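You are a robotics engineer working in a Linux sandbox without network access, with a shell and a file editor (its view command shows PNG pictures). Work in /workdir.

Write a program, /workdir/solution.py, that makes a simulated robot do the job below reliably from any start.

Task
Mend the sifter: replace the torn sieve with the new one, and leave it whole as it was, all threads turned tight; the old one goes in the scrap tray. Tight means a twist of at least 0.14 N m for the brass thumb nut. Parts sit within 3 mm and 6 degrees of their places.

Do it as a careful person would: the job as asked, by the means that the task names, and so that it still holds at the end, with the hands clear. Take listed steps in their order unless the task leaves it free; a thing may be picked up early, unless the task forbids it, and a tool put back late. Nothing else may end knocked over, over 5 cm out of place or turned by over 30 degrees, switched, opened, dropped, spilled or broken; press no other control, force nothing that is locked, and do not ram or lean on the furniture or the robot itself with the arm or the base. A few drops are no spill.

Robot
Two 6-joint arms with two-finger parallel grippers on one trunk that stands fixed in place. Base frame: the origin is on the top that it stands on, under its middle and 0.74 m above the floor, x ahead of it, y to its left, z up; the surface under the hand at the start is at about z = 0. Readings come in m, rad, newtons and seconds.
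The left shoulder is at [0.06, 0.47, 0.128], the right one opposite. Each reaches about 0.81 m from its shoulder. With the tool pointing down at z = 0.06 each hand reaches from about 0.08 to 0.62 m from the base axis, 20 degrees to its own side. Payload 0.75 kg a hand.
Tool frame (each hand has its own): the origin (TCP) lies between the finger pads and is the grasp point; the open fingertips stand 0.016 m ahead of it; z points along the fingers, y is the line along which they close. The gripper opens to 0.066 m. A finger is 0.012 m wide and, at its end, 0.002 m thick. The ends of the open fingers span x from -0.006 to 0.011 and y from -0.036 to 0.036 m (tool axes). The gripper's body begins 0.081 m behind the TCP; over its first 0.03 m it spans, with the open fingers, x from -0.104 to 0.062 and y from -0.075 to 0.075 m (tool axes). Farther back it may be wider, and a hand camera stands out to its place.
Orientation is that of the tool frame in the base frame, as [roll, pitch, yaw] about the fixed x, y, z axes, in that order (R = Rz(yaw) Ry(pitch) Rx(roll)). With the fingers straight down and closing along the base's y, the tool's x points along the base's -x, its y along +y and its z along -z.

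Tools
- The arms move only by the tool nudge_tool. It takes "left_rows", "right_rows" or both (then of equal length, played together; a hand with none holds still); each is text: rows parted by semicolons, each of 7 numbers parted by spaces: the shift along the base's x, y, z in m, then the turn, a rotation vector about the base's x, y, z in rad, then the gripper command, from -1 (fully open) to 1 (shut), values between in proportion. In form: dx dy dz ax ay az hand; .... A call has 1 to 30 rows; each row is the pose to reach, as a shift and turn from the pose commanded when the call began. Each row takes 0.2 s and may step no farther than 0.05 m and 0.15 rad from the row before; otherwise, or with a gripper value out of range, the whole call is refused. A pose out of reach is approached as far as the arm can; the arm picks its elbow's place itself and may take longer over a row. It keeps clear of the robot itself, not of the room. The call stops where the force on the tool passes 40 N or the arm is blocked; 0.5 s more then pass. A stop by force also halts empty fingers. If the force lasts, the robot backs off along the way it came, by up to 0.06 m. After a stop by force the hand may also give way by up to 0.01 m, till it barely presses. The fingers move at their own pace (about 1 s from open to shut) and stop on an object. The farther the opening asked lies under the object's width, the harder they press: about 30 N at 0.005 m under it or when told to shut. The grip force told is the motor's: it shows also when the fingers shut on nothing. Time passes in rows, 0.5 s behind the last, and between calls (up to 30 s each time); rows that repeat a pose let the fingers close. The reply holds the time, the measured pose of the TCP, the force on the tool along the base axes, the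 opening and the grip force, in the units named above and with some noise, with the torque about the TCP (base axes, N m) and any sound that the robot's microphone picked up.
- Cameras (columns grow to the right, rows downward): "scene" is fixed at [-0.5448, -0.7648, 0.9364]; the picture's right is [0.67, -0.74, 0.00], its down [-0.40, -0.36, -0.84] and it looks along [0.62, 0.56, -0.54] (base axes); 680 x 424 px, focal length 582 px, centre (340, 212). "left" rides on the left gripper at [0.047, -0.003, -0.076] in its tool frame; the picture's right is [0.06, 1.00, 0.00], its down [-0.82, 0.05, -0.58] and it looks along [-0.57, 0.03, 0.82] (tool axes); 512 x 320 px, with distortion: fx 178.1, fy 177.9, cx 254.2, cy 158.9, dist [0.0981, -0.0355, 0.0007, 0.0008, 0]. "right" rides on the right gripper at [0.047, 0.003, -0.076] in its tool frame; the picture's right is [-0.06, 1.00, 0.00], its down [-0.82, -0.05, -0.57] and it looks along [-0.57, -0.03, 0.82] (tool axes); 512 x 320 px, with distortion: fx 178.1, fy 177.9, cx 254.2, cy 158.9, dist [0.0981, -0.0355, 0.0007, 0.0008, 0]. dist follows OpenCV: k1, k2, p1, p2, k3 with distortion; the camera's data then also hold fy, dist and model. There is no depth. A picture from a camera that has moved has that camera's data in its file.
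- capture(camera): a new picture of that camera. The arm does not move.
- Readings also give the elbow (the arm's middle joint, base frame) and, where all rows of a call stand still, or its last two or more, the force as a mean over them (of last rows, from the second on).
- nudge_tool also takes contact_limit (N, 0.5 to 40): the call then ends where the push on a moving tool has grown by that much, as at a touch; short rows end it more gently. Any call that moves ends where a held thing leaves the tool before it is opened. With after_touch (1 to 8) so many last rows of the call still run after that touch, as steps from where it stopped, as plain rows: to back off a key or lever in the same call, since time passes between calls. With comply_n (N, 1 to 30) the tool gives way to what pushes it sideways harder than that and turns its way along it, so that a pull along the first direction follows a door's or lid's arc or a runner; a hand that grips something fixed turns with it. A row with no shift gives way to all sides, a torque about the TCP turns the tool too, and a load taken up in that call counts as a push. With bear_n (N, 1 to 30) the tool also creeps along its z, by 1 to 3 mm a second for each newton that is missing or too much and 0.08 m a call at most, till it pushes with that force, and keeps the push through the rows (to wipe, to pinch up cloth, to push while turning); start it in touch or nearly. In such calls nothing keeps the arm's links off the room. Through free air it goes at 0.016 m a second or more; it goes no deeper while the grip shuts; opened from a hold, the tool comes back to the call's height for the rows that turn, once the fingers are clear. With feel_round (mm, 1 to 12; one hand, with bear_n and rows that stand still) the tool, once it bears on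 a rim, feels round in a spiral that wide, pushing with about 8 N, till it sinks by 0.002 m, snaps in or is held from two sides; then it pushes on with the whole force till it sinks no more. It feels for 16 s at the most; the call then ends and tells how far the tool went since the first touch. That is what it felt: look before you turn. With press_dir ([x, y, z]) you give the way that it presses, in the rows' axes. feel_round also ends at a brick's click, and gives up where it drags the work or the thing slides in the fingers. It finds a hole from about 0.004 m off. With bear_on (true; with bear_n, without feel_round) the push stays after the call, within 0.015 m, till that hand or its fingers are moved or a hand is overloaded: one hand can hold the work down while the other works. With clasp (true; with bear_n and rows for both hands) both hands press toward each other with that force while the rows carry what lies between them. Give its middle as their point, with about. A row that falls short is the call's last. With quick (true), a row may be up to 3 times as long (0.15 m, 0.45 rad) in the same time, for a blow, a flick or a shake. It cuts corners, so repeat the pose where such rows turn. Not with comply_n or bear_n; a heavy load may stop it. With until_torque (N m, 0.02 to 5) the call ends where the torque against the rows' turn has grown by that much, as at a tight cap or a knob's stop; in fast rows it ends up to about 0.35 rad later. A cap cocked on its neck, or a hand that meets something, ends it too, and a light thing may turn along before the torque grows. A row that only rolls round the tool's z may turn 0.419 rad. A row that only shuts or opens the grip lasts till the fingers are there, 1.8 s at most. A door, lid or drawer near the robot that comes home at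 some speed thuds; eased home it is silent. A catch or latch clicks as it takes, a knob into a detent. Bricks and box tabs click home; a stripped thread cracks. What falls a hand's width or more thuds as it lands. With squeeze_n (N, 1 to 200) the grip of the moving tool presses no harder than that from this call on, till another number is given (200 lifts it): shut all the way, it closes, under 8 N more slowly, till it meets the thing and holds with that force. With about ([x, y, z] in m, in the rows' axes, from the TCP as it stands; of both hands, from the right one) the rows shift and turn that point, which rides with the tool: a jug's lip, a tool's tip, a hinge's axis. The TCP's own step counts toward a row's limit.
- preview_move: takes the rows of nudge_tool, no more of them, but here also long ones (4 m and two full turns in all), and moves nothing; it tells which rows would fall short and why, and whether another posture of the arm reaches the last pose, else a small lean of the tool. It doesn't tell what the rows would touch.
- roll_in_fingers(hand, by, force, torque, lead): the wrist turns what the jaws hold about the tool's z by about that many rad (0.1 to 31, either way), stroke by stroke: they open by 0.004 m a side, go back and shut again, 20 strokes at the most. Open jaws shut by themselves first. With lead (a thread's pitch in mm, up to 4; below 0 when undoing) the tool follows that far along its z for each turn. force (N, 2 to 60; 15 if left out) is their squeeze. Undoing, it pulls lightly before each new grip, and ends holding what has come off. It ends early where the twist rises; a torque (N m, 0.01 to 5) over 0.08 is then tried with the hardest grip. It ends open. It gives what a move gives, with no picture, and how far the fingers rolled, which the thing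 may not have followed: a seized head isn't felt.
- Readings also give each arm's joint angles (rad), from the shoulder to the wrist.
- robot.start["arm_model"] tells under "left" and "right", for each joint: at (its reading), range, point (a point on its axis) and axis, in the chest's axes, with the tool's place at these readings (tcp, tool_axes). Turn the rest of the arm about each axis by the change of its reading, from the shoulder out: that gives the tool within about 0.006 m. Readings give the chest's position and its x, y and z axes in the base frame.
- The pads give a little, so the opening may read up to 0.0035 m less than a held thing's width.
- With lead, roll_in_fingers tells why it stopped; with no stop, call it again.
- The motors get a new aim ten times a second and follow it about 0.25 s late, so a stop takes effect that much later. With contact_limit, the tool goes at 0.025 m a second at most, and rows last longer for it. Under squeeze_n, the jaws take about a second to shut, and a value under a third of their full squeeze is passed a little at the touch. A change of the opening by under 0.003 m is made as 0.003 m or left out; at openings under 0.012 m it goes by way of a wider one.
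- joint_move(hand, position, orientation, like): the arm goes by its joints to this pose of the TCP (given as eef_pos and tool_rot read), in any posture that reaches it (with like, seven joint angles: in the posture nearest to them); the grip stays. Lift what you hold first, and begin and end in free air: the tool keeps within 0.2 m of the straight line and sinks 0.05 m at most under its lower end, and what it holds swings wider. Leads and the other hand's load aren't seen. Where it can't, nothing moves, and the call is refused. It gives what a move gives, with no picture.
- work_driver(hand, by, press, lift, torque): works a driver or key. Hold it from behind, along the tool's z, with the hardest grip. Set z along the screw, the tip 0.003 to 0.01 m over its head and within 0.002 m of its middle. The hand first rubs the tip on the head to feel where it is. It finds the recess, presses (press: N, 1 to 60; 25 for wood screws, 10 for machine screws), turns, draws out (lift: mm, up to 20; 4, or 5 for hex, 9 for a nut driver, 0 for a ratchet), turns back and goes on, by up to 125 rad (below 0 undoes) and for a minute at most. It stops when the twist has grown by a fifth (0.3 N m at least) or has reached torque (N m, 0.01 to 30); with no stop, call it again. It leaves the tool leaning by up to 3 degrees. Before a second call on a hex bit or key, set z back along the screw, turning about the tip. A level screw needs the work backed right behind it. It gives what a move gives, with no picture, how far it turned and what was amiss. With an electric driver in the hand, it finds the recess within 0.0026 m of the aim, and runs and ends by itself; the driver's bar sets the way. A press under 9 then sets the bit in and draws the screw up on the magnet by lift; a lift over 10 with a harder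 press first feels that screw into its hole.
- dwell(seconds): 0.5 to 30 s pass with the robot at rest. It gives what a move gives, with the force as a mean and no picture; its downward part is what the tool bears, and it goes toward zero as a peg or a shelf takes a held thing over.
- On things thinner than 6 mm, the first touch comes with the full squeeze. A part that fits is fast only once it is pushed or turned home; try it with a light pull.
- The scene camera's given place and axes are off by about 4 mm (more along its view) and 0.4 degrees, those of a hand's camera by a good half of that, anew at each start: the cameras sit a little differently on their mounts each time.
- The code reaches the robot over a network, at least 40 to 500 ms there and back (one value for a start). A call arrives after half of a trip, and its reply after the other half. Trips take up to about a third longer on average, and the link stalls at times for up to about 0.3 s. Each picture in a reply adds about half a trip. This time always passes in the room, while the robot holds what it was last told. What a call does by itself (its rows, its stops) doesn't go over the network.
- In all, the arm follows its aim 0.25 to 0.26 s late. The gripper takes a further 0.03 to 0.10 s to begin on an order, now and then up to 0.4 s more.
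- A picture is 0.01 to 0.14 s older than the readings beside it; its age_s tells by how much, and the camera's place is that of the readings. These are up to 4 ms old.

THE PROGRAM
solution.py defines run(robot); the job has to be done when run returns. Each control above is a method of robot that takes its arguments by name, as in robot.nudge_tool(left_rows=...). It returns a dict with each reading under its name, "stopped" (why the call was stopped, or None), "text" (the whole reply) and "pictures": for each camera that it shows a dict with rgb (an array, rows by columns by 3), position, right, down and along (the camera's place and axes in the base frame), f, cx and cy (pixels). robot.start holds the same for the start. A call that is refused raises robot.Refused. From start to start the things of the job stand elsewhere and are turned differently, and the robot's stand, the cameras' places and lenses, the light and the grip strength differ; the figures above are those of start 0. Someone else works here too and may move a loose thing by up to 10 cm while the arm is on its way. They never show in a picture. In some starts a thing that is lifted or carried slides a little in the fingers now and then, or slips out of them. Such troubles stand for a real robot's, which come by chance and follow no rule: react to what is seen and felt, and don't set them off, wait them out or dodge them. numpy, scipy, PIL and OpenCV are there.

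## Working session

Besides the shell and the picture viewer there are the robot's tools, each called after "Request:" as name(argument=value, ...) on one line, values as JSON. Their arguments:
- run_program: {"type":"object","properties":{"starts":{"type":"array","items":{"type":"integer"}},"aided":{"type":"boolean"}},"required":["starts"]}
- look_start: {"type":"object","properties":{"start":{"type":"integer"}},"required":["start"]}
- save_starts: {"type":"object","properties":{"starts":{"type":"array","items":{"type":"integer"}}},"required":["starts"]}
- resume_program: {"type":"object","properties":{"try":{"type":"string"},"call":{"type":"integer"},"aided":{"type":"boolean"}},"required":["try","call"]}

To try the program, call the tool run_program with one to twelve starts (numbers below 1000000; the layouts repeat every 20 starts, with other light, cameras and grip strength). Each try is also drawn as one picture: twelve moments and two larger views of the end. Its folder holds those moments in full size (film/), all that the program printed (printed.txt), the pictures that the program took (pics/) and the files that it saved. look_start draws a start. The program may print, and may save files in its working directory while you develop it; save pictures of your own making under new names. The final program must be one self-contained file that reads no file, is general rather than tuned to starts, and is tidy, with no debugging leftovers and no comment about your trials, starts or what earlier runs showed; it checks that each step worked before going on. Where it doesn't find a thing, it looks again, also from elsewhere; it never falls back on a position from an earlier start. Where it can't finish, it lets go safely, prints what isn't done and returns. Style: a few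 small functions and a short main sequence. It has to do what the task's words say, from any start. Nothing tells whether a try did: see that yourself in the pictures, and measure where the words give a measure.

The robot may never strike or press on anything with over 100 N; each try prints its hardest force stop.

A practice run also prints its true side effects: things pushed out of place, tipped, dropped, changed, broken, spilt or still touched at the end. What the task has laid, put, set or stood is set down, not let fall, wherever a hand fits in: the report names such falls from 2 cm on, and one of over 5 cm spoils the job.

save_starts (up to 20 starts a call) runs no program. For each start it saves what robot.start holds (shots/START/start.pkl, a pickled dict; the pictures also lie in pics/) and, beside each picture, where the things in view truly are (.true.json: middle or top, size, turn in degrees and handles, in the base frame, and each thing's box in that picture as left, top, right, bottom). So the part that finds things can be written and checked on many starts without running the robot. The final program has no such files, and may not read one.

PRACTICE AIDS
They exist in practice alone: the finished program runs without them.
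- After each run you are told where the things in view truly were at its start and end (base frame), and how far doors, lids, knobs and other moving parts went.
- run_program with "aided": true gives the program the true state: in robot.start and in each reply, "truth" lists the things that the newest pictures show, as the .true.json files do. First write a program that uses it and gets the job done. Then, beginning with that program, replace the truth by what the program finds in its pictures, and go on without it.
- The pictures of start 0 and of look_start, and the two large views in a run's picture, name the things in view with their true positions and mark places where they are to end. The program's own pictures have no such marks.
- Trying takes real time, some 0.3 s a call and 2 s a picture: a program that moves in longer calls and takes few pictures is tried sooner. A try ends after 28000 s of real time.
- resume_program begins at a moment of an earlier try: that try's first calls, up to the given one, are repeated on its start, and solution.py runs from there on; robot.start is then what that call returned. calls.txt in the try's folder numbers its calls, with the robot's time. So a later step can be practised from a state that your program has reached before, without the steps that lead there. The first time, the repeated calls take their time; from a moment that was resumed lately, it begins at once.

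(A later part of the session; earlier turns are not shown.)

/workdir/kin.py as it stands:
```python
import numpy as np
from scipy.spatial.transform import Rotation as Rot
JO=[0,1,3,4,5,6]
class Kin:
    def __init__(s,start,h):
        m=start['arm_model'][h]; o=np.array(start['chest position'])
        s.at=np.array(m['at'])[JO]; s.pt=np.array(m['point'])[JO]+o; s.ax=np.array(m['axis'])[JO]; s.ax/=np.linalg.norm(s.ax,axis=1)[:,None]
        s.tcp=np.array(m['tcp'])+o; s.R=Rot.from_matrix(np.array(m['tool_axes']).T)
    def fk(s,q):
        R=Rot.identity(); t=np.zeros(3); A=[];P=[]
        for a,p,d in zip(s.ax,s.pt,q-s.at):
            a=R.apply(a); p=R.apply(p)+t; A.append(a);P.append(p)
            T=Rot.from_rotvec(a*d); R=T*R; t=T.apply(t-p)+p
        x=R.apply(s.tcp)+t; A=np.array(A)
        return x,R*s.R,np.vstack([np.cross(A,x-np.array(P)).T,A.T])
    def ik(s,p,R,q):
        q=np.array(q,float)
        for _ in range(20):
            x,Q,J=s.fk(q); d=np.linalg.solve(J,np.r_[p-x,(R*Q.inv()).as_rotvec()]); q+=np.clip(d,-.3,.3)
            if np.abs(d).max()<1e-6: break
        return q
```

```bash
cd /workdir; python3 -c "import matplotlib; print(matplotlib.__version__)"; cat > an1.py <<'EOF'
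import pickle,sys
from kin import *
np.set_printoptions(linewidth=200,suppress=True,precision=1)
for f in sys.argv[1:]:
    h,st,L=pickle.load(open(f,'rb')); K=Kin(st,h)
    last=None
    for i,(qc,r,r2) in enumerate(L):
        q=[K.ik(np.array(x[h+'_eef_pos']),Rot.from_euler('xyz',x[h+'_tool_rot']),qc) for x in (r,r2)]
        J=K.fk(qc)[2]; tau=J.T@np.r_[r2[h+'_wrist_force'],r2[h+'_wrist_torque']]
        if (i<46 and i%2==0) or 46<i<56: print(i,(qc-L[0][0])*1e3,'e',(q[0]-qc)*1e3,'e2',(q[1]-qc)*1e3,'tau',np.round(tau*10,1))
EOF
python3 an1.py runs/004_start2/log.pkl runs/004_start3/log.pkl
```

```text
0 [0. 0. 0. 0. 0. 0.] e [ -5.4 -19.7  46.1  -2.7 -18.   -7.3] e2 [ -5.1 -15.2  36.3  -3.4 -15.4  -7.1] tau [-0.5  7.6 15.4 -0.3 10.9 -0.6]
2 [ 8.  8. -8.  8.  8.  8.] e [ -5.9 -11.7  32.5  -1.3 -12.5  -6.7] e2 [ -5.3 -10.9  30.7  -1.3 -11.6  -6. ] tau [ 0.6  6.3 15.7 -0.3 11.8 -0.4]
4 [ 16.  16. -16.  16.  16.  16.] e [ -0.8 -12.9  32.5  -8.1 -13.1  -3.5] e2 [ -0.8  -9.9  27.1  -6.6 -13.3  -3.3] tau [-1.  -1.1 -0.8 -0.5  0.3 -0.1]
6 [ 24.  24. -24.  24.  24.  24.] e [ -2.8 -11.6  25.   -7.4 -13.5  -4.2] e2 [ -2.4 -11.1  24.8  -7.4 -13.9  -3.8] tau [-1.3 -1.   1.8 -1.2  2.6 -0.7]
8 [ 32.  32. -32.  32.  32.  32.] e [ -2.  -15.   30.1  -8.9 -14.2  -4.6] e2 [ -1.5 -14.7  29.9  -8.9 -14.3  -4.1] tau [-0.2  0.2  7.8 -0.7  8.  -0.5]
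10 [ 40.  40. -40.  40.  40.  40.] e [ -3.1 -17.3  35.   -9.7 -18.9  -5.7] e2 [ -2.7 -16.7  34.3  -9.7 -18.8  -5.3] tau [-3.2 -4.   3.6 -1.8  6.1 -0.2]
12 [ 32.  32. -32.  32.  32.  32.] e [  5.2  -9.9  28.7  -4.8 -12.5   3.2] e2 [  4.9  -9.4  27.9  -4.8 -12.2   2.8] tau [-0.8  3.5  7.3 -0.3  5.5  0.4]
14 [ 24.  24. -24.  24.  24.  24.] e [ 7.8 -1.  18.4 -2.4 -3.7  4.9] e2 [ 7.2 -0.2 16.7 -2.4 -2.8  4.4] tau [0.4 3.1 9.2 0.1 7.3 0.4]
16 [ 16.  16. -16.  16.  16.  16.] e [ 7.   8.2  9.1 -1.1 -2.4  5.2] e2 [ 6.5  9.   7.3 -0.1 -3.2  4.9] tau [-0.7 -0.7 -5.2 -0.2 -4.8  0.2]
18 [ 8.  8. -8.  8.  8.  8.] e [ 4.9 14.9  4.1 -0.3 -2.3  2.2] e2 [ 4.8 14.1  5.1 -0.3 -2.5  2. ] tau [ 3.3 -1.7 -8.8  1.5 -8.1  0.3]
20 [0. 0. 0. 0. 0. 0.] e [ 7.4 18.1  8.2 -5.6 -6.9  5.1] e2 [ 6.5 17.2  9.  -5.7 -6.8  4.1] tau [ -1.4  -3.  -17.2  -0.5 -15.3   0.2]
22 [-8. -8.  8. -8. -8. -8.] e [  5.9  16.3  11.4  -2.5 -10.    5.1] e2 [  5.7  15.5  12.4  -2.5 -10.3   4.9] tau [ -0.4  -0.5 -12.5   0.1 -12.2   0.2]
24 [-16. -16.  16. -16. -16. -16.] e [ 9.1 19.7  9.9 -5.4 -9.3  7.3] e2 [  8.3  16.9  13.9  -5.4 -10.5   7.6] tau [ -0.8  -5.2 -13.7  -0.5 -10.3   0.8]
26 [-24. -24.  24. -24. -24. -24.] e [ 6.3 17.4 13.6  0.4 -8.9  5.3] e2 [ 5.6 16.8 13.5  0.4 -8.3  4.6] tau [ -2.9  -4.3 -12.2  -1.1  -9.8   0.6]
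28 [-32. -32.  32. -32. -32. -32.] e [ 6.9 19.9  8.2 -0.3 -1.3  5. ] e2 [ 6.5 18.5  9.3 -2.4 -7.1  4.4] tau [  2.2  -1.9 -12.5   1.6 -11.1   0.6]
30 [-40. -40.  40. -40. -40. -40.] e [ 8.5 15.4 11.3 -4.6 -8.2  7.5] e2 [ 8.1 15.1 10.9 -4.6 -7.5  7.1] tau [ 1.2 -1.8 -9.3  0.6 -8.3  0.4]
32 [-32. -32.  32. -32. -32. -32.] e [  0.2   4.9  21.  -10.3 -11.6  -0.7] e2 [-0.1  5.  19.9 -8.3 -8.1 -0.8] tau [ 6.2  2.3  6.9  2.3  5.1 -0.4]
34 [-24. -24.  24. -24. -24. -24.] e [ -2.3  -3.4  26.   -8.3 -13.3  -4.3] e2 [ -2.1  -3.6  25.5  -7.8 -13.5  -4.1] tau [-2.9  5.9  6.7 -1.   2.9 -0.4]
36 [-16. -16.  16. -16. -16. -16.] e [ -4.3  -8.7  24.6  -4.9 -12.   -6.5] e2 [ -3.3  -7.4  22.   -4.9 -10.7  -5.4] tau [ 0.9  5.7 12.5 -0.2  8.5 -0.6]
38 [-8. -8.  8. -8. -8. -8.] e [-4.9 -5.9 16.7 -5.3 -4.3 -6.2] e2 [-4.7 -5.8 16.9 -4.2 -6.3 -5.8] tau [-2.7 -0.9  5.3 -1.   6.  -0.7]
40 [0. 0. 0. 0. 0. 0.] e [ -5.  -11.5  27.4  -5.3 -14.9  -6.2] e2 [ -4.5 -10.4  25.3  -5.3 -13.8  -5.8] tau [-2.5 -0.9 10.4 -1.6 11.  -0.4]
42 [ 8.  8. -8.  8.  8.  8.] e [-2.5 -7.5 22.4 -8.4 -8.5 -4.2] e2 [-2.9 -7.4 22.2 -5.6 -9.1 -5.3] tau [-1.8 -2.7  4.4 -1.   6.3 -0.4]
44 [ 16.  16. -16.  16.  16.  16.] e [-1.5 -8.8 24.6 -8.3 -7.1 -6.2] e2 [-1.9 -6.7 22.1 -7.3 -8.4 -4.4] tau [ 1.  12.5 19.  -0.4 11.5 -0.7]
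47 [ 26.1  18.9 -14.1 -25.3 -12.5   0.8] e [ -4.6 -10.6  39.8   4.2 -13.5   5.8] e2 [ -1.1  -9.8  34.2  -4.1 -12.3   6.3] tau [ 0.8  6.1 14.6  1.1 11.3  0.1]
48 [-46.5  -4.4 -24.9 -14.6 -10.9  -6.3] e [  2.5  11.   39.1  -8.7 -16.    5.1] e2 [  2.1   9.2  38.8  -7.1 -16.5   4.9] tau [-0.4  9.4  3.8  0.  -1.7  0.5]
49 [  8.2  20.9  -2.6  27.3 -13.3   7. ] e [ -2.1 -16.4  20.8  -7.2 -15.6  -7. ] e2 [ -1.5 -13.6  20.4  -7.9 -15.   -4.5] tau [  0.3 -10.6  -2.2  -0.3   3.9  -0.4]
50 [ 18.1   1.9 -14.9 -18.4  -9.2   4.4] e [-4.4  5.3 25.4  0.1 -9.3 -3.6] e2 [-3.6  6.2 22.3 -1.6 -8.  -3. ] tau [-1.1  2.4  0.4  0.1 -1.  -0.3]
51 [-20.2  -4.2  -3.2  10.8   4.3   7.1] e [  0.    6.   30.5  -5.5 -22.6  -6.1] e2 [  0.5   6.5  28.4  -5.6 -12.9  -5.6] tau [ 2.5  5.9  6.1  0.7  2.6 -0.2]
52 [-13.1  -2.6  15.7  29.9 -25.2  30.3] e [ -6.5   3.1  21.2  -6.  -15.7  -6.6] e2 [ -5.8   3.2  21.5  -6.  -16.   -5.9] tau [ -3.7  -2.8 -12.   -1.7  -9.9  -0.5]
53 [26.9 15.6  5.3 -6.3 29.2 39.2] e [ -2.3 -12.4  27.6   0.7 -22.   -7. ] e2 [ -1.9 -13.6  30.3  -1.5 -23.6  -6.9] tau [ 2.5 -4.3 -1.6  1.   0.7 -0.6]
54 [ 36.   26.3   7.1 -24.2  -0.1  13.1] e [ -2.5 -10.4  25.9   0.3  -6.4  11. ] e2 [-2.5 -9.3 23.6 -0.6 -8.1  9. ] tau [ 3.9  5.3 11.7  2.   8.9  0.5]
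55 [-25.8   7.9   8.6  13.9 -23.7 -13.2] e [ 0.8  6.6 25.1 -4.6 -8.9  4.7] e2 [  1.1   5.8  26.1  -6.5 -13.7   4.8] tau [-5.5 -3.9 -6.  -2.3 -3.4  0.7]
0 [0. 0. 0. 0. 0. 0.] e [  0.4 -10.   30.2  -4.1 -17.2  -7.2] e2 [  0.7  -3.2  17.9  -5.4 -13.5  -7.2] tau [-0.7  6.  14.4 -0.2 13.7 -0.1]
2 [ 8.  8. -8.  8.  8.  8.] e [ -4.1  -9.4  24.   -6.1 -19.8  -3. ] e2 [ -3.1  -9.   27.8  -7.1 -22.2  -1.2] tau [-1.  -2.  -7.  -0.4 -7.  -0.7]
4 [ 16.  16. -16.  16.  16.  16.] e [-3.9 -8.1 20.4 -5.8 -8.7 -1.8] e2 [-3.7 -7.8 19.8 -5.8 -8.4 -1.6] tau [ 3.9 -0.3  3.7  0.6  5.  -0.9]
6 [ 24.  24. -24.  24.  24.  24.] e [-1.7 -8.7 21.4 -9.6 -7.3  0.2] e2 [-1.3 -9.4 22.6 -8.7 -9.5 -1.2] tau [-2.9  1.6  7.4 -1.6  8.2  0.1]
8 [ 32.  32. -32.  32.  32.  32.] e [ -2.6 -12.6  27.   -6.4 -11.5  -2.8] e2 [ -1.5 -12.7  27.8  -7.  -11.3  -3.9] tau [ 3.9  6.6 14.6  1.4 13.8 -0.3]
10 [ 40.  40. -40.  40.  40.  40.] e [ -0.2 -11.8  28.2  -8.1 -13.1  -0.9] e2 [ 0.  -8.5 21.9 -7.6 -6.6 -0.5] tau [-0.4  9.4 15.2 -0.5 12.8 -0.6]
12 [ 32.  32. -32.  32.  32.  32.] e [ 8.   0.4 11.9 -4.7 -7.8  7.3] e2 [ 7.7  0.7 12.  -4.7 -8.2  6.9] tau [ 0.1 -5.1 -7.7  0.6 -6.2  0.1]
14 [ 24.  24. -24.  24.  24.  24.] e [ 6.2  8.3  4.9 -2.5 -1.1  6.9] e2 [ 6.1  7.8 11.6 -6.2 -9.1  6.7] tau [  5.9  -4.3 -13.2   1.6 -13.5   0.1]
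16 [ 16.  16. -16.  16.  16.  16.] e [ 6.  13.9 18.5 -1.5 -8.7  5.5] e2 [  5.4  13.2  18.8  -1.5 -10.4   5. ] tau [-4.7  3.2 -5.6 -1.3 -9.2  0.3]
18 [ 8.  8. -8.  8.  8.  8.] e [ 5.5 14.8 15.6  1.9 -7.7  8.1] e2 [ 5.2 15.  14.2  1.9 -6.5  7.8] tau [  3.8  -6.3 -12.6   1.7 -11.3  -0. ]
20 [0. 0. 0. 0. 0. 0.] e [ 6.3 20.7  7.7  0.1  0.8  7.7] e2 [ 6.9 21.9  3.8 -2.2  3.4  9.8] tau [-3.8 -2.4 -5.8 -1.  -5.7  0.4]
22 [-8. -8.  8. -8. -8. -8.] e [ 3.2 18.6  6.8  3.  -4.6  5.6] e2 [ 3.6 17.6  7.3  1.2 -5.   5.6] tau [ 6.1  3.7 -2.4  2.5 -5.7  0.7]
24 [-16. -16.  16. -16. -16. -16.] e [  4.1  11.7  18.4  -0.9 -13.5   5.9] e2 [  3.8  11.1  18.7  -0.9 -13.2   5.5] tau [  1.6  -3.8 -10.9   1.1 -10.8   0.2]
26 [-24. -24.  24. -24. -24. -24.] e [ 6.7 12.4 20.5 -0.6 -9.3  4.8] e2 [ 5.4 13.3 17.9 -0.6 -7.6  5.4] tau [ 0.   5.  -4.   0.6 -8.2  0.4]
28 [-32. -32.  32. -32. -32. -32.] e [ 8.  17.9 13.4 -1.1 -3.5  7.3] e2 [ 6.  17.1 10.8 -0.9 -4.5  8.2] tau [  2.3  -4.8 -14.1   0.7 -13.5   0.7]
30 [-40. -40.  40. -40. -40. -40.] e [ 5.7 15.7 11.7  0.5 -4.8  7.5] e2 [  5.1  12.8  15.6   0.5 -11.7   7. ] tau [ -0.1  -4.5 -15.4   0.  -15.3   0.7]
32 [-32. -32.  32. -32. -32. -32.] e [ -2.2   0.9  30.3  -4.5 -13.8   0.3] e2 [ -1.9   2.3  26.5  -4.5 -11.4  -1.4] tau [ 2.1  7.   6.5  0.2  2.9 -0.7]
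34 [-24. -24.  24. -24. -24. -24.] e [  1.   -5.6  19.2  -9.  -10.    1.7] e2 [  1.1  -6.3  21.2  -9.  -11.3   1.9] tau [ 3.6 -2.7 -2.2  1.  -0.6 -0.5]
36 [-16. -16.  16. -16. -16. -16.] e [-1.7 -6.2 18.9 -8.3 -3.7 -1. ] e2 [ -0.9  -6.7  24.5  -5.5 -15.6  -0.5] tau [-1.2 -4.3 -8.  -0.8 -6.7 -0.2]
38 [-8. -8.  8. -8. -8. -8.] e [ -3.1 -14.3  29.3  -7.  -15.9  -1.2] e2 [ -2.5 -13.5  28.6  -7.  -15.9  -0.6] tau [ 5.  -4.8 -1.9  1.8  1.2 -0.4]
40 [0. 0. 0. 0. 0. 0.] e [-3.5 -7.2 20.  -1.5 -6.1 -2.3] e2 [ -1.4  -7.   18.6  -4.  -10.8  -2.8] tau [ 1.2 -1.4 -2.5  0.8 -1.8 -0.4]
42 [ 8.  8. -8.  8.  8.  8.] e [ -2.3 -12.   24.9  -3.1 -10.8  -2.7] e2 [ -0.1 -13.   26.5  -3.1 -11.3  -2.5] tau [-2.7  0.8  9.1 -0.8 10.8 -0.8]
44 [ 16.  16. -16.  16.  16.  16.] e [ -3.2 -11.2  24.4  -3.1  -8.1  -3.6] e2 [-1.6 -7.6 17.9 -3.  -5.2 -3. ] tau [-1.3  7.4 14.7 -0.3 13.1 -0.4]
47 [ 26.1  18.9 -14.1 -25.3 -12.5   0.8] e [  0.7 -13.5  32.2  -1.7 -11.    9.1] e2 [  1.2 -11.6  29.5  -3.4 -13.3   9.2] tau [-1.7  2.3  1.2 -0.1  0.2  0.5]
48 [-46.5  -4.4 -24.9 -14.6 -10.9  -6.3] e [  5.1   7.4  36.3  -8.6 -16.4   5.9] e2 [  4.8   4.8  36.3  -6.1 -16.2   7.2] tau [0.9 8.4 6.7 0.1 2.4 0.1]
49 [  8.2  20.9  -2.6  27.3 -13.3   7. ] e [  5.1 -12.3  13.7  -9.4 -11.2   2. ] e2 [ 4.3 -7.4  5.5 -4.3 -6.4  0.6] tau [-1.2 -4.8 -4.4 -1.1 -1.8 -0.5]
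50 [ 18.1   1.9 -14.9 -18.4  -9.2   4.4] e [ -3.6   9.4  22.3   2.5 -10.4   2.7] e2 [ -3.5   9.   22.1   1.6 -10.3   2.5] tau [ 0.8 -0.8 -4.5  0.4 -5.2 -0.1]
51 [-20.2  -4.2  -3.2  10.8   4.3   7.1] e [  8.2  13.7  14.5 -11.3  -5.4   1.3] e2 [ 7.4 11.3 17.6 -9.4 -7.4  0.9] tau [-7.   5.4  1.1 -3.  -2.4 -0. ]
52 [-13.1  -2.6  15.7  29.9 -25.2  30.3] e [  0.4   9.7  20.6  -5.9 -11.3  -3.1] e2 [ -0.1   9.4  22.   -3.6 -12.2  -3. ] tau [  2.4  -5.8 -15.3   0.5 -14.5  -0.2]
53 [26.9 15.6  5.3 -6.3 29.2 39.2] e [  2.9 -12.   35.5  -2.8 -18.1   0.6] e2 [  3.   -9.7  31.1  -3.8 -12.    0.3] tau [-0.2  7.1 11.  -0.1  8.4 -0.5]
54 [ 36.   26.3   7.1 -24.2  -0.1  13.1] e [ -1.8 -14.2  29.5  -0.2 -11.9   9. ] e2 [ -0.6 -12.9  29.8  -1.5 -17.6   8. ] tau [-1.7 -2.9 -1.3 -0.2  0.4  0.5]
55 [-25.8   7.9   8.6  13.9 -23.7 -13.2] e [  4.5   4.6  28.8 -10.1 -14.3  12.3] e2 [  3.7   2.3  32.6  -7.3 -18.8  12.1] tau [ -6.9  -2.5 -11.6  -2.5 -12.5   0.7]Traceback (most recent call last):
  File "<string>", line 1, in <module>
    import matplotlib; print(matplotlib.__version__)
    ^^^^^^^^^^^^^^^^^
ModuleNotFoundError: No module named 'matplotlib'
```

```bash
cd /workdir; cat > arm.py <<'EOF'
import numpy as np
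from scipy.spatial.transform import Rotation as Rot
from kin import *
DOWN=Rot.from_euler('xyz',[np.pi,0,np.pi])
PLAY=np.array([.0035,.012,.007,.003,.003,.004])
class Arm:
    def __init__(s,robot,side):
        s.robot,s.side=robot,side; s.kin=Kin(robot.start,side); s.grip=-1.0; s.slack=np.zeros(6); s.note(robot.start); s.log=[]
    def note(s,r):
        s.r=r; g=lambda k:np.array(r[s.side+'_'+k])
        s.p,s.R,s.q=g('eef_pos'),Rot.from_euler('xyz',g('tool_rot')),g('joint angles')[JO]
        s.width=float(g('width')); s.force=g('wrist_force'); s.torque=g('wrist_torque'); s.ff=float(g('finger_force'))
        return r
    def send(s,rows,**o):
        t=';'.join(' '.join('%.5f'%v for v in [*r,s.grip]) for r in rows)
        return s.note(s.robot.nudge_tool(**{s.side+'_rows':t},**o))
    def gap(s,p,R): return np.r_[p-s.p,(R*s.R.inv()).as_rotvec()]
    def move(s,p,R,step=.03,extra=0,hold=1,**o):
        d=s.gap(p,R); x,Q,J0=s.kin.fk(s.q)
        q=s.kin.ik(x+d[:3],Rot.from_rotvec(d[3:])*Q,s.q); J=s.kin.fk(q)[2]
        dq=np.linalg.solve(J,d); way=np.sign(dq)*(np.abs(dq)>np.array([.0004,.0008,.0012,.002,.002,.004]))
        take=np.where(way!=0,way*PLAY*(1+extra)-s.slack,0)
        n=int(max(1,np.ceil(np.linalg.norm(d[:3])/step),np.ceil(np.linalg.norm(d[3:])/.11)))
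        rows=[d*k/n+J@take for k in range(1,n+1)]
        p0,R0=s.p,s.R
        r=s.send(rows+rows[-1:]*hold,**o)
        s.slack=np.clip(s.slack+take,-PLAY,PLAY)
        s.moved=np.linalg.solve(J,-s.gap(p0,R0)); s.asked=dq
        return r
    def settle(s,p,R,tol=.0003,n=8,verbose=False):
        extra=np.zeros(6)
        for i in range(n):
            d=s.gap(p,R)
            if verbose: print('   ',np.round(d[:3]*1e3,1),np.round(np.degrees(d[3:]),2), extra)
            if np.linalg.norm(d[:3]*[1,1,.5])<tol and np.linalg.norm(d[3:]*[1,1,.3])<.008: break
            s.move(p,R,extra=extra)
            extra=np.where((s.moved*s.asked<.25*s.asked**2),.25,0)
        return i
EOF
cat > solution.py <<'EOF'
import numpy as np, pickle, os, sys, time
sys.path.insert(0,'/workdir')
from arm import *
def run(robot):
    r=robot.start
    st=[t for t in r['truth'] if t['name']=='sifter stand'][0]['centre']
    h='left' if st[1]>0 else 'right'
    A=Arm(robot,h)
    rng=np.random.default_rng(0)
    N=[]
    for k in range(10):
        p=np.array([st[0],st[1],.19])+rng.normal(0,[.01,.01,.004] if k%2 else [.002]*3); R=Rot.from_rotvec(rng.normal(0,.02,3))*DOWN
        print('target',k)
        N.append(A.settle(p,R,verbose=True))
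        if k%3==2:
            A.move(p-[0,0,.008],R,step=.002); print('  down',np.round(A.gap(p-[0,0,.008],R)[:3]*1e3,1))
            A.note(robot.dwell(seconds=2)); print('  later',np.round(A.gap(p-[0,0,.008],R)[:3]*1e3,1))
    print('.'*1500,N)
EOF
```

```text
(no output)
```

Request:
run_program(starts=[2], aided=true)

```text
start 2: the program ran to its end; ended at 107 s after 80 calls; force stops 0; side effects: none; picture: runs/005_start2/film.png
truly, at the start (base frame, m): new sieve middle [0.265, 0.253, 0.02], turned 15.0 degrees; yellow sweeper middle [0.315, 0.042, 0.104], turned -90.0 degrees; brass thumb nut middle [0.315, 0.04, 0.132], turned -90.0 degrees; torn sieve middle [0.315, 0.04, 0.084], turned -90.0 degrees; scrap tray top [0.32, -0.18, 0.004], turned -90.0 degrees; sifter stand middle [0.315, 0.04, 0.068], turned -90.0 degrees; scrap tray middle [0.32, -0.18, 0.015], turned -90.0 degrees; filling nozzle middle [0.261, 0.404, 0.025], turned -65.0 degrees; black push cap middle [0.375, 0.415, 0.011], turned -90.0 degrees; pump barrel middle [0.255, 0.5, 0.043], turned -90.0 degrees; white piston middle [0.375, 0.5, 0.059], turned -90.0 degrees; leaflet middle [0.608, -0.05, 0.133], turned -90.0 degrees
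truly, at the end (base frame, m): new sieve middle [0.265, 0.253, 0.02], turned 15.0 degrees; yellow sweeper middle [0.315, 0.042, 0.104], turned -90.0 degrees; brass thumb nut middle [0.315, 0.04, 0.132], turned -90.0 degrees; torn sieve middle [0.315, 0.04, 0.084], turned -90.0 degrees; scrap tray top [0.32, -0.18, 0.004], turned -90.0 degrees; sifter stand middle [0.315, 0.04, 0.068], turned -90.0 degrees; scrap tray middle [0.32, -0.18, 0.015], turned -90.0 degrees; leaflet middle [0.608, -0.05, 0.133], turned -90.0 degrees; filling nozzle middle [0.261, 0.404, 0.025], turned -65.0 degrees; black push cap middle [0.375, 0.415, 0.011], turned -90.0 degrees
5]
    [ 0.5 -2.2  0.5] [-0.2  -0.4  -0.14] [0.25 0.   0.   0.25 0.   0.  ]
    [-1.8  0.6 -0.3] [ 0.02  0.29 -0.03] [0.   0.   0.   0.   0.   0.25]
    [ 0.   1.1 -0.5] [-0.09  0.17  0.15] [0.   0.25 0.25 0.25 0.25 0.  ]
    [ 1.4  0.2 -0.8] [0.43 0.01 0.03] [0. 0. 0. 0. 0. 0.]
    [ 1.  -2.2 -0.6] [-0.26  0.    0.03] [0.   0.25 0.25 0.   0.   0.  ]
  down [-0.8  1.4 -0.2]
  later [-0.6  1.2 -0.4]
target 9
    [-17.1   2.6   8.6] [ 2.39 -1.47 -1.52] [0. 0. 0. 0. 0. 0.]
    [ 0.7 -0.6 -1.1] [-0.08  0.25 -0.28] [0. 0. 0. 0. 0. 0.]
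    [-0.4  0.6  0.7] [-0.09 -0.15  0.12] [0.   0.   0.   0.   0.25 0.  ]
    [-0.7  0.8  0.4] [-0.09 -0.15  0.12] [0.25 0.25 0.25 0.25 0.25 0.25]
    [-0.6  0.5 -0.8] [0.6  0.24 0.14] [0.25 0.   0.   0.25 0.   0.25]
    [-0.1 -0.9 -0.3] [-0.2  -0.03  0.12] [0.   0.   0.   0.   0.   0.25]
    [-0.8  0.8 -0.5] [0.03 0.02 0.13] [0.25 0.   0.25 0.   0.25 0.25]
    [ 0.4 -0.5  1.4] [-0.2  -0.03  0.12] [0.   0.   0.   0.25 0.   0.  ]
............................................................................................................................................................................................................................................................................................................................................................................................................................................................................................................................................................................................................................................................................................................................................................................................................................................................................................................................................................................................................................................................................................................................................................................................................................................................................................................................................................................................................................................................................................................................................................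 [7, 7, 7, 7, 2, 7, 7, 7, 7, 7]
```

```bash
cd /workdir; cut -c1-100 runs/005_start2/printed.txt
```

```text
target 0
    [  24.4 -162.3  -98.9] [-0.77 -1.25  0.68] [0. 0. 0. 0. 0. 0.]
    [ 1.1 -4.1  7.7] [-0.89 -0.1   0.03] [0. 0. 0. 0. 0. 0.]
    [-0.6  1.8 -0.2] [-0.09 -0.1   0.04] [0.25 0.   0.   0.   0.   0.  ]
    [0.6 1.7 0.7] [ 0.32 -0.1  -0.08] [0.25 0.   0.   0.25 0.   0.  ]
    [-0.2 -2.6  0.5] [-0.49  0.01 -0.2 ] [0. 0. 0. 0. 0. 0.]
    [-1.3  0.9 -2.1] [ 0.32  0.19 -0.19] [0.25 0.   0.   0.   0.   0.25]
    [-0.2  1.1 -1.2] [ 0.21  0.19 -0.08] [0.   0.   0.   0.25 0.   0.25]
    [ 0.5 -0.1  1.8] [-0.09 -0.04 -0.08] [0.   0.   0.   0.   0.   0.25]
target 1
    [14.3  9.4 -7. ] [-1.65 -0.43 -0.45] [0. 0. 0. 0. 0. 0.]
    [-1.8 -1.1  3.3] [ 0.24 -0.14  0.26] [0. 0. 0. 0. 0. 0.]
    [ 0.  -1.1  0.9] [-0.33  0.32  0.37] [0.   0.25 0.   0.   0.   0.  ]
    [ 0.6  1.1 -0. ] [-0.16 -0.2   0.2 ] [0.25 0.   0.   0.   0.   0.  ]
    [-0.5  1.3  1.1] [ 0.25 -0.31 -0.26] [0.   0.25 0.   0.25 0.   0.  ]
    [-1.6 -1.1 -1.6] [ 0.13  0.38 -0.26] [0.25 0.   0.   0.   0.25 0.  ]
    [ 3.2  1.2 -1.1] [ 0.07 -0.2   0.15] [0.   0.   0.   0.   0.   0.25]
    [-1.6  1.2  0.3] [ 0.24  0.38 -0.15] [0. 0. 0. 0. 0. 0.]
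target 2
    [-16.1 -11.6   0.7] [-0.06 -0.4  -0.56] [0. 0. 0. 0. 0. 0.]
    [ 0.9  1.3 -1. ] [0.06 0.18 0.71] [0. 0. 0. 0. 0. 0.]
    [-3.  -1.1  0.4] [-0.    0.18 -0.27] [0.   0.25 0.   0.25 0.   0.  ]
    [0.9 0.3 0. ] [ 0.06 -0.23 -0.15] [0.   0.   0.25 0.   0.   0.  ]
    [ 0.1 -0.9  0.1] [-0.29  0.06 -0.16] [0.25 0.25 0.25 0.   0.25 0.25]
    [-1.   1.7 -2.2] [ 0.57  0.52 -0.14] [0.25 0.25 0.   0.25 0.   0.25]
    [1.6 0.4 4.2] [-0.18 -0.51 -0.04] [0. 0. 0. 0. 0. 0.]
    [-1.4 -0.2 -3.4] [ 0.06  0.18 -0.15] [0. 0. 0. 0. 0. 0.]
  down [-0.6 -1.   1.3]
  later [-0.3 -1.1  1.1]
target 3
    [ 8.5  9.7 11.1] [2.28 0.03 0.8 ] [0. 0. 0. 0. 0. 0.]
    [-0.2 -0.4 -0.2] [-0.13 -0.08  0.71] [0. 0. 0. 0. 0. 0.]
    [-0.7  0.5 -0.3] [-0.02  0.15 -0.1 ] [0.   0.25 0.25 0.25 0.   0.  ]
    [ 1.3  1.1 -0.4] [ 0.16 -0.37  0.02] [0.25 0.25 0.25 0.   0.25 0.  ]
    [-0.2 -1.3 -1.6] [ 0.15  0.32 -0.1 ] [0.   0.   0.   0.   0.   0.25]
    [ 0.7 -2.2 -1.3] [-0.48 -0.08 -0.11] [0.   0.   0.   0.25 0.   0.25]
    [0.4 1.6 0.4] [ 0.38 -0.13 -0.1 ] [0.25 0.   0.25 0.   0.   0.25]
    [-1.2 -0.1 -1. ] [-0.13  0.21 -0.22] [0.   0.25 0.25 0.   0.   0.25]
target 4
    [-1.9 -9.9 -1. ] [-2.24  0.27 -0.26] [0. 0. 0. 0. 0. 0.]
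    [ 0.1 -1.4 -0.3] [-0.28 -0.06  0.05] [0.   0.   0.   0.   0.   0.25]
    [-0.1 -0.2  0.1] [0.06 0.17 0.17] [0.   0.25 0.25 0.25 0.   0.25]
target 5
    [-12.   -2.5   1. ] [1.74 0.94 0.32] [0. 0. 0. 0. 0. 0.]
    [1.3 0.7 0.8] [ 0.01 -0.16  0.5 ] [0.   0.   0.   0.25 0.   0.  ]
    [-1.7  0.3 -0.2] [-0.1   0.07  0.03] [0.   0.25 0.   0.   0.   0.  ]
    [-0.9 -1.  -0.5] [-0.1   0.13 -0.37] [0.25 0.   0.   0.25 0.   0.  ]
    [1.3 0.4 2. ] [ 0.25 -0.33 -0.03] [0.   0.25 0.25 0.   0.   0.  ]
    [-0.7 -1.3 -1.5] [-0.27  0.18  0.03] [0.25 0.   0.   0.   0.   0.  ]
    [1.7 2.1 1.2] [ 0.3  -0.04  0.32] [0.   0.   0.   0.   0.   0.25]
    [-0.8 -0.8 -1.3] [-0.27  0.07  0.03] [0.   0.25 0.   0.   0.   0.25]
  down [ 1.3  0.2 -0.8]
  later [ 1.2 -0.1 -1. ]
target 6
    [10.   1.7  9.2] [ 1.52 -1.96  1.41] [0. 0. 0. 0. 0. 0.]
    [ 0.1 -1.   0.5] [-0.52 -0.11  0.  ] [0. 0. 0. 0. 0. 0.]
    [-1.   1.2  0.8] [0.15 0.37 0.02] [0.25 0.   0.   0.25 0.   0.  ]
    [ 1.6 -1.7  0.8] [-0.51 -0.4  -0.11] [0.   0.   0.   0.   0.   0.25]
    [-0.9  1.6 -1.9] [ 0.79  0.16 -0.13] [0.   0.25 0.   0.25 0.   0.  ]
    [-1.4 -1.9  1.9] [-0.3   0.24 -0.22] [0.25 0.25 0.   0.   0.   0.25]
    [ 0.6 -0.3  1.3] [-0.56 -0.51 -0.11] [0.   0.   0.   0.   0.   0.25]
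    [-1.1  1.3  0.9] [ 0.28  0.14 -0.03] [0.25 0.   0.   0.   0.   0.  ]
target 7
    [15.7  6.7 -0.2] [-2.42  3.09  0.55] [0. 0. 0. 0. 0. 0.]
    [-1.4  0.2 -1.7] [ 0.28 -0.09 -0.09] [0.   0.   0.   0.   0.25 0.  ]
    [0.6 1.6 1.2] [0.16 0.19 0.37] [0.   0.   0.   0.   0.   0.25]
    [ 1.9 -0.4 -1.9] [-0.23 -0.05  0.32] [0.25 0.   0.   0.25 0.   0.  ]
    [-0.4  1.3  1.5] [0.27 0.31 0.14] [0.   0.   0.   0.25 0.   0.  ]
    [1.  0.7 1.7] [ 0.18 -0.38  0.14] [0.   0.   0.25 0.   0.   0.25]
    [ 0.1 -1.4 -0.5] [-0.29 -0.05 -0.08] [0.25 0.   0.   0.   0.   0.  ]
    [-1.7  1.5 -0.7] [ 0.49  0.49 -0.15] [0.   0.   0.25 0.25 0.   0.25]
target 8
    [-7.6 -7.   1.9] [-1.59 -2.33 -1.48] [0. 0. 0. 0. 0. 0.]
    [-0.5  2.5 -2.1] [0.02 0.18 0.09] [0.   0.   0.   0.   0.   0.25]
    [ 0.5 -0.3 -0.5] [ 0.42  0.12 -0.14] [0.   0.   0.   0.   0.   0.25]
    [ 0.5 -2.2  0.5] [-0.2  -0.4  -0.14] [0.25 0.   0.   0.25 0.   0.  ]
    [-1.8  0.6 -0.3] [ 0.02  0.29 -0.03] [0.   0.   0.   0.   0.   0.25]
    [ 0.   1.1 -0.5] [-0.09  0.17  0.15] [0.   0.25 0.25 0.25 0.25 0.  ]
    [ 1.4  0.2 -0.8] [0.43 0.01 0.03] [0. 0. 0. 0. 0. 0.]
    [ 1.  -2.2 -0.6] [-0.26  0.    0.03] [0.   0.25 0.25 0.   0.   0.  ]
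  down [-0.8  1.4 -0.2]
  later [-0.6  1.2 -0.4]
target 9
    [-17.1   2.6   8.6] [ 2.39 -1.47 -1.52] [0. 0. 0. 0. 0. 0.]
    [ 0.7 -0.6 -1.1] [-0.08  0.25 -0.28] [0. 0. 0. 0. 0. 0.]
    [-0.4  0.6  0.7] [-0.09 -0.15  0.12] [0.   0.   0.   0.   0.25 0.  ]
    [-0.7  0.8  0.4] [-0.09 -0.15  0.12] [0.25 0.25 0.25 0.25 0.25 0.25]
    [-0.6  0.5 -0.8] [0.6  0.24 0.14] [0.25 0.   0.   0.25 0.   0.25]
    [-0.1 -0.9 -0.3] [-0.2  -0.03  0.12] [0.   0.   0.   0.   0.   0.25]
    [-0.8  0.8 -0.5] [0.03 0.02 0.13] [0.25 0.   0.25 0.   0.25 0.25]
    [ 0.4 -0.5  1.4] [-0.2  -0.03  0.12] [0.   0.   0.   0.25 0.   0.  ]
....................................................................................................
```

```bash
cd /workdir; cat > solution.py <<'EOF'
import numpy as np, pickle, os, sys, time
sys.path.insert(0,'/workdir')
from arm import *
def run(robot):
    r=robot.start
    st=[t for t in r['truth'] if t['name']=='sifter stand'][0]['centre']
    h='left' if st[1]>0 else 'right'
    A=Arm(robot,h); f=open('out.txt','w')
    p=np.array([st[0],st[1],.19]); A.move(p,DOWN); p=A.p; q=A.q
    def show(t): print(t,np.round((A.p-p)*1e3,1),np.round((A.q-q)*1e3).astype(int),file=f)
    for k in range(5): A.send([np.zeros(6)]); show('zero')
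    for k in range(4): A.note(robot.dwell(seconds=2)); show('dwell')
    A.send([[.008,0,0,0,0,0]]); show('x8')
    for k in range(10): A.send([[.0004,0,0,0,0,0]]); show('x.4')
    for k in range(5):
        A.send([[-.01,.0,.015,0,0,0]]*2+[[-.005,0,.008,0,0,0],np.zeros(6),np.zeros(6)]); show('reapp')
    for k in range(5):
        A.send([[0,.0,.02,0,0,0]]*2+[[0,0,.01,0,0,0],np.zeros(6),np.zeros(6)]); show('reapp z')
    J=A.kin.fk(A.q)[2]
    for k in range(5):
        A.send([J@(PLAY*a*[1,1,-1,1,1,1]) for a in (2.5,2.5,-1.8,-1.8,1.4,1.4,-1.1,-1.1,.85,.85,-.6,-.6,.4,.4,0)]); show('dither')
        A.send([np.r_[np.random.normal(0,.01,3),0,0,0]]*2+[np.zeros(6)]); show('   rnd')
EOF
```

```text
(no output)
```

Request:
run_program(starts=[2], aided=true)

```text
start 2: the program ran to its end; ended at 75 s after 41 calls; force stops 0; side effects: none; picture: runs/006_start2/film.png
truly, at the start (base frame, m): new sieve middle [0.265, 0.253, 0.02], turned 15.0 degrees; yellow sweeper middle [0.315, 0.042, 0.104], turned -90.0 degrees; brass thumb nut middle [0.315, 0.04, 0.132], turned -90.0 degrees; torn sieve middle [0.315, 0.04, 0.084], turned -90.0 degrees; scrap tray top [0.32, -0.18, 0.004], turned -90.0 degrees; sifter stand middle [0.315, 0.04, 0.068], turned -90.0 degrees; scrap tray middle [0.32, -0.18, 0.015], turned -90.0 degrees; filling nozzle middle [0.261, 0.404, 0.025], turned -65.0 degrees; black push cap middle [0.375, 0.415, 0.011], turned -90.0 degrees; pump barrel middle [0.255, 0.5, 0.043], turned -90.0 degrees; white piston middle [0.375, 0.5, 0.059], turned -90.0 degrees; leaflet middle [0.608, -0.05, 0.133], turned -90.0 degrees
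truly, at the end (base frame, m): new sieve middle [0.265, 0.253, 0.02], turned 15.0 degrees; yellow sweeper middle [0.315, 0.042, 0.104], turned -90.0 degrees; brass thumb nut middle [0.315, 0.04, 0.132], turned -90.0 degrees; torn sieve middle [0.315, 0.04, 0.084], turned -90.0 degrees; scrap tray top [0.32, -0.18, 0.004], turned -90.0 degrees; sifter stand middle [0.315, 0.04, 0.068], turned -90.0 degrees; scrap tray middle [0.32, -0.18, 0.015], turned -90.0 degrees; leaflet middle [0.608, -0.05, 0.133], turned -90.0 degrees; filling nozzle middle [0.261, 0.404, 0.025], turned -65.0 degrees; black push cap middle [0.375, 0.415, 0.011], turned -90.0 degrees
```

```bash
cd /workdir; cat runs/006_start2/out.txt
```

```text
zero [ 0.  -0.1  0.1] [ 0  0 -2  0  0  0]
zero [ 0.  -0.3  0.2] [ 0  0 -2  0  0  0]
zero [ 0.1 -0.4  0.3] [ 0  0 -2  0  0  0]
zero [ 0.1 -0.5  0.3] [ 0  2 -4  0  0  0]
zero [ 0.2 -0.8  0.4] [ 0  2 -4  0  0  0]
dwell [ 0.2 -1.1  0.4] [ 0  2 -5  0  0  2]
dwell [ 0.3 -1.3  0.5] [ 0  2 -5  0  0  2]
dwell [ 0.3 -1.5  0.6] [ 0  3 -7  0  0  2]
dwell [ 0.3 -1.7  0.6] [ 0  3 -7  0  0  2]
x8 [ 3.9 -2.2 -0.2] [ -5  17 -28   0  10   0]
x.4 [ 4.8 -3.1  0.8] [ -5  23 -42   0  17  -2]
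x.4 [ 5.1 -3.3  0.5] [ -5  24 -44   0  17  -2]
x.4 [ 5.3 -3.3  0.6] [ -5  24 -44   0  17  -2]
x.4 [ 5.6 -3.5  0.3] [ -7  26 -46   0  17  -3]
x.4 [ 6.  -3.7  0.8] [ -7  30 -51   0  21  -3]
x.4 [ 6.3 -3.8  0.4] [ -7  30 -52   0  21  -3]
x.4 [ 7.4 -4.6 -0.2] [ -9  37 -59   0  22  -5]
x.4 [ 7.7 -4.8  0.1] [ -9  38 -63   0  24  -5]
x.4 [ 8.1 -5.   0.4] [ -9  40 -68   0  28  -5]
x.4 [ 8.5 -5.5  0.7] [ -9  44 -73   0  29  -5]
reapp [10.7 -6.5  5.2] [-12  44 -91   0  33  -7]
reapp [ 9.4 -6.3  2.8] [-10  44 -82   0  31  -5]
reapp [10.  -6.5  3.6] [-10  44 -84   0  29  -7]
reapp [ 9.6 -6.6  2.6] [-10  44 -82   0  29  -5]
reapp [ 9.5 -6.9  1.7] [ -9  44 -79   0  26  -5]
reapp z [10.2 -7.4 -3.8] [-10  56 -84   0  28  -7]
reapp z [10.7 -7.6 -1.9] [-10  57 -89   0  33  -7]
reapp z [10.7 -7.3 -3.6] [-10  57 -84   0  28  -7]
reapp z [10.6 -6.7 -5.4] [-12  59 -82   0  29  -9]
reapp z [11.  -7.  -4.6] [-12  59 -86   0  29  -9]
dither [11.1 -4.4 -1. ] [-16  49 -79   0  33 -10]
   rnd [11.  -3.9  0.8] [-16  49 -86   0  42 -10]
dither [12.3 -4.8 -3.7] [-17  52 -77   0  28 -12]
   rnd [ 9.  -4.3 -3.1] [-10  47 -66   0  28  -3]
dither [11.2 -6.5 -1.9] [-14  54 -84   0  29  -5]
   rnd [13.2 -5.  -3. ] [-17  54 -82   0  29 -17]
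dither [11.4 -4.8 -4.3] [-16  52 -75  -1  29  -5]
   rnd [13.1 -3.2 -4.1] [-19  52 -75   0  31 -17]
dither [10.8 -4.6 -4.5] [-14  54 -75   0  31  -7]
   rnd [12.1 -2.1 -0.7] [-19  40 -66   0  28 -16]
```

```bash
cd /workdir
cat > solution.py <<'EOF'
import numpy as np, pickle, os, sys, time
sys.path.insert(0,'/workdir')
from arm import *
LOG=[]
def att(yaw,lean): return Rot.from_euler('z',yaw)*Rot.from_euler('y',-lean)*DOWN
def run(robot):
    r=robot.start
    T={t['name']:t for t in r['truth']}
    st=np.array(T['sifter stand']['centre'])*[1,1,0]
    ns=np.array(T['new sieve']['centre'])*[1,1,0] if 'new sieve' in T else st+[0,.2,0]
    arms={h:Arm(robot,h) for h in ('left','right')}
    S={'left':1,'right':-1}
    def shot(A,tag):
        A.note(robot.dwell(seconds=.5)); c=robot.capture(camera=A.side); LOG.append((tag,A.side,A.r,c))
    def home(A): A.move(np.array([.2,.27*S[A.side],.3]),DOWN); 
    for A in arms.values(): home(A); shot(A,'home')
    near='left' if st[1]>0 else 'right'
    for h,A in arms.items():
        s=S[h]; d=np.hypot(st[0]-.06,st[1]-.47*s); lean=max(.1,np.arcsin(max(0,d-.49)/.2)); yaw=-s*np.pi/2
        for off in ([0,0,.23],[0,0,.19],[.04,0,.19],[-.04,0,.19],[0,.04*s,.19]):
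            A.move(st+off,att(yaw,lean)); shot(A,'lean')
        if h==near:
            for y in (0,.8,1.6,2.4):
                A.move(st+[0,0,.175],att(-s*y,0)); shot(A,'roll')
            A.move(st+[0,0,.175],att(yaw,0))
            for g in (-.3,0.15,1):
                A.grip=g; A.send([np.zeros(6)]*3); shot(A,'grip')
            A.move(st+[0.005,0,.175],att(yaw,0))
            r=A.send([[0,0,-.002*k,0,0,0] for k in range(1,21)],contact_limit=5); print(r['stopped'],A.force,A.p); shot(A,'touch')
            A.move(st+[0,0,.19],att(yaw,lean)); A.grip=-1
        A.move(st+[-.02,0.05*s,.24],att(yaw,lean))
        if h=='left':
            A.move(ns+[0,0,.2],att(yaw,lean)); shot(A,'new')
            A.move(ns+[0,0,.12],att(yaw,lean)); shot(A,'new')
            A.move(ns+[0,0,.075],att(yaw,lean)); shot(A,'new')
            A.move(ns+[0,0,.2],att(yaw,lean))
        else:
            A.move(st+[0,-.22,.2],att(yaw,lean)); shot(A,'tray')
        home(A)
    pickle.dump((robot.start,LOG),open('log.pkl','wb'))
EOF
```

```text
(no output)
```

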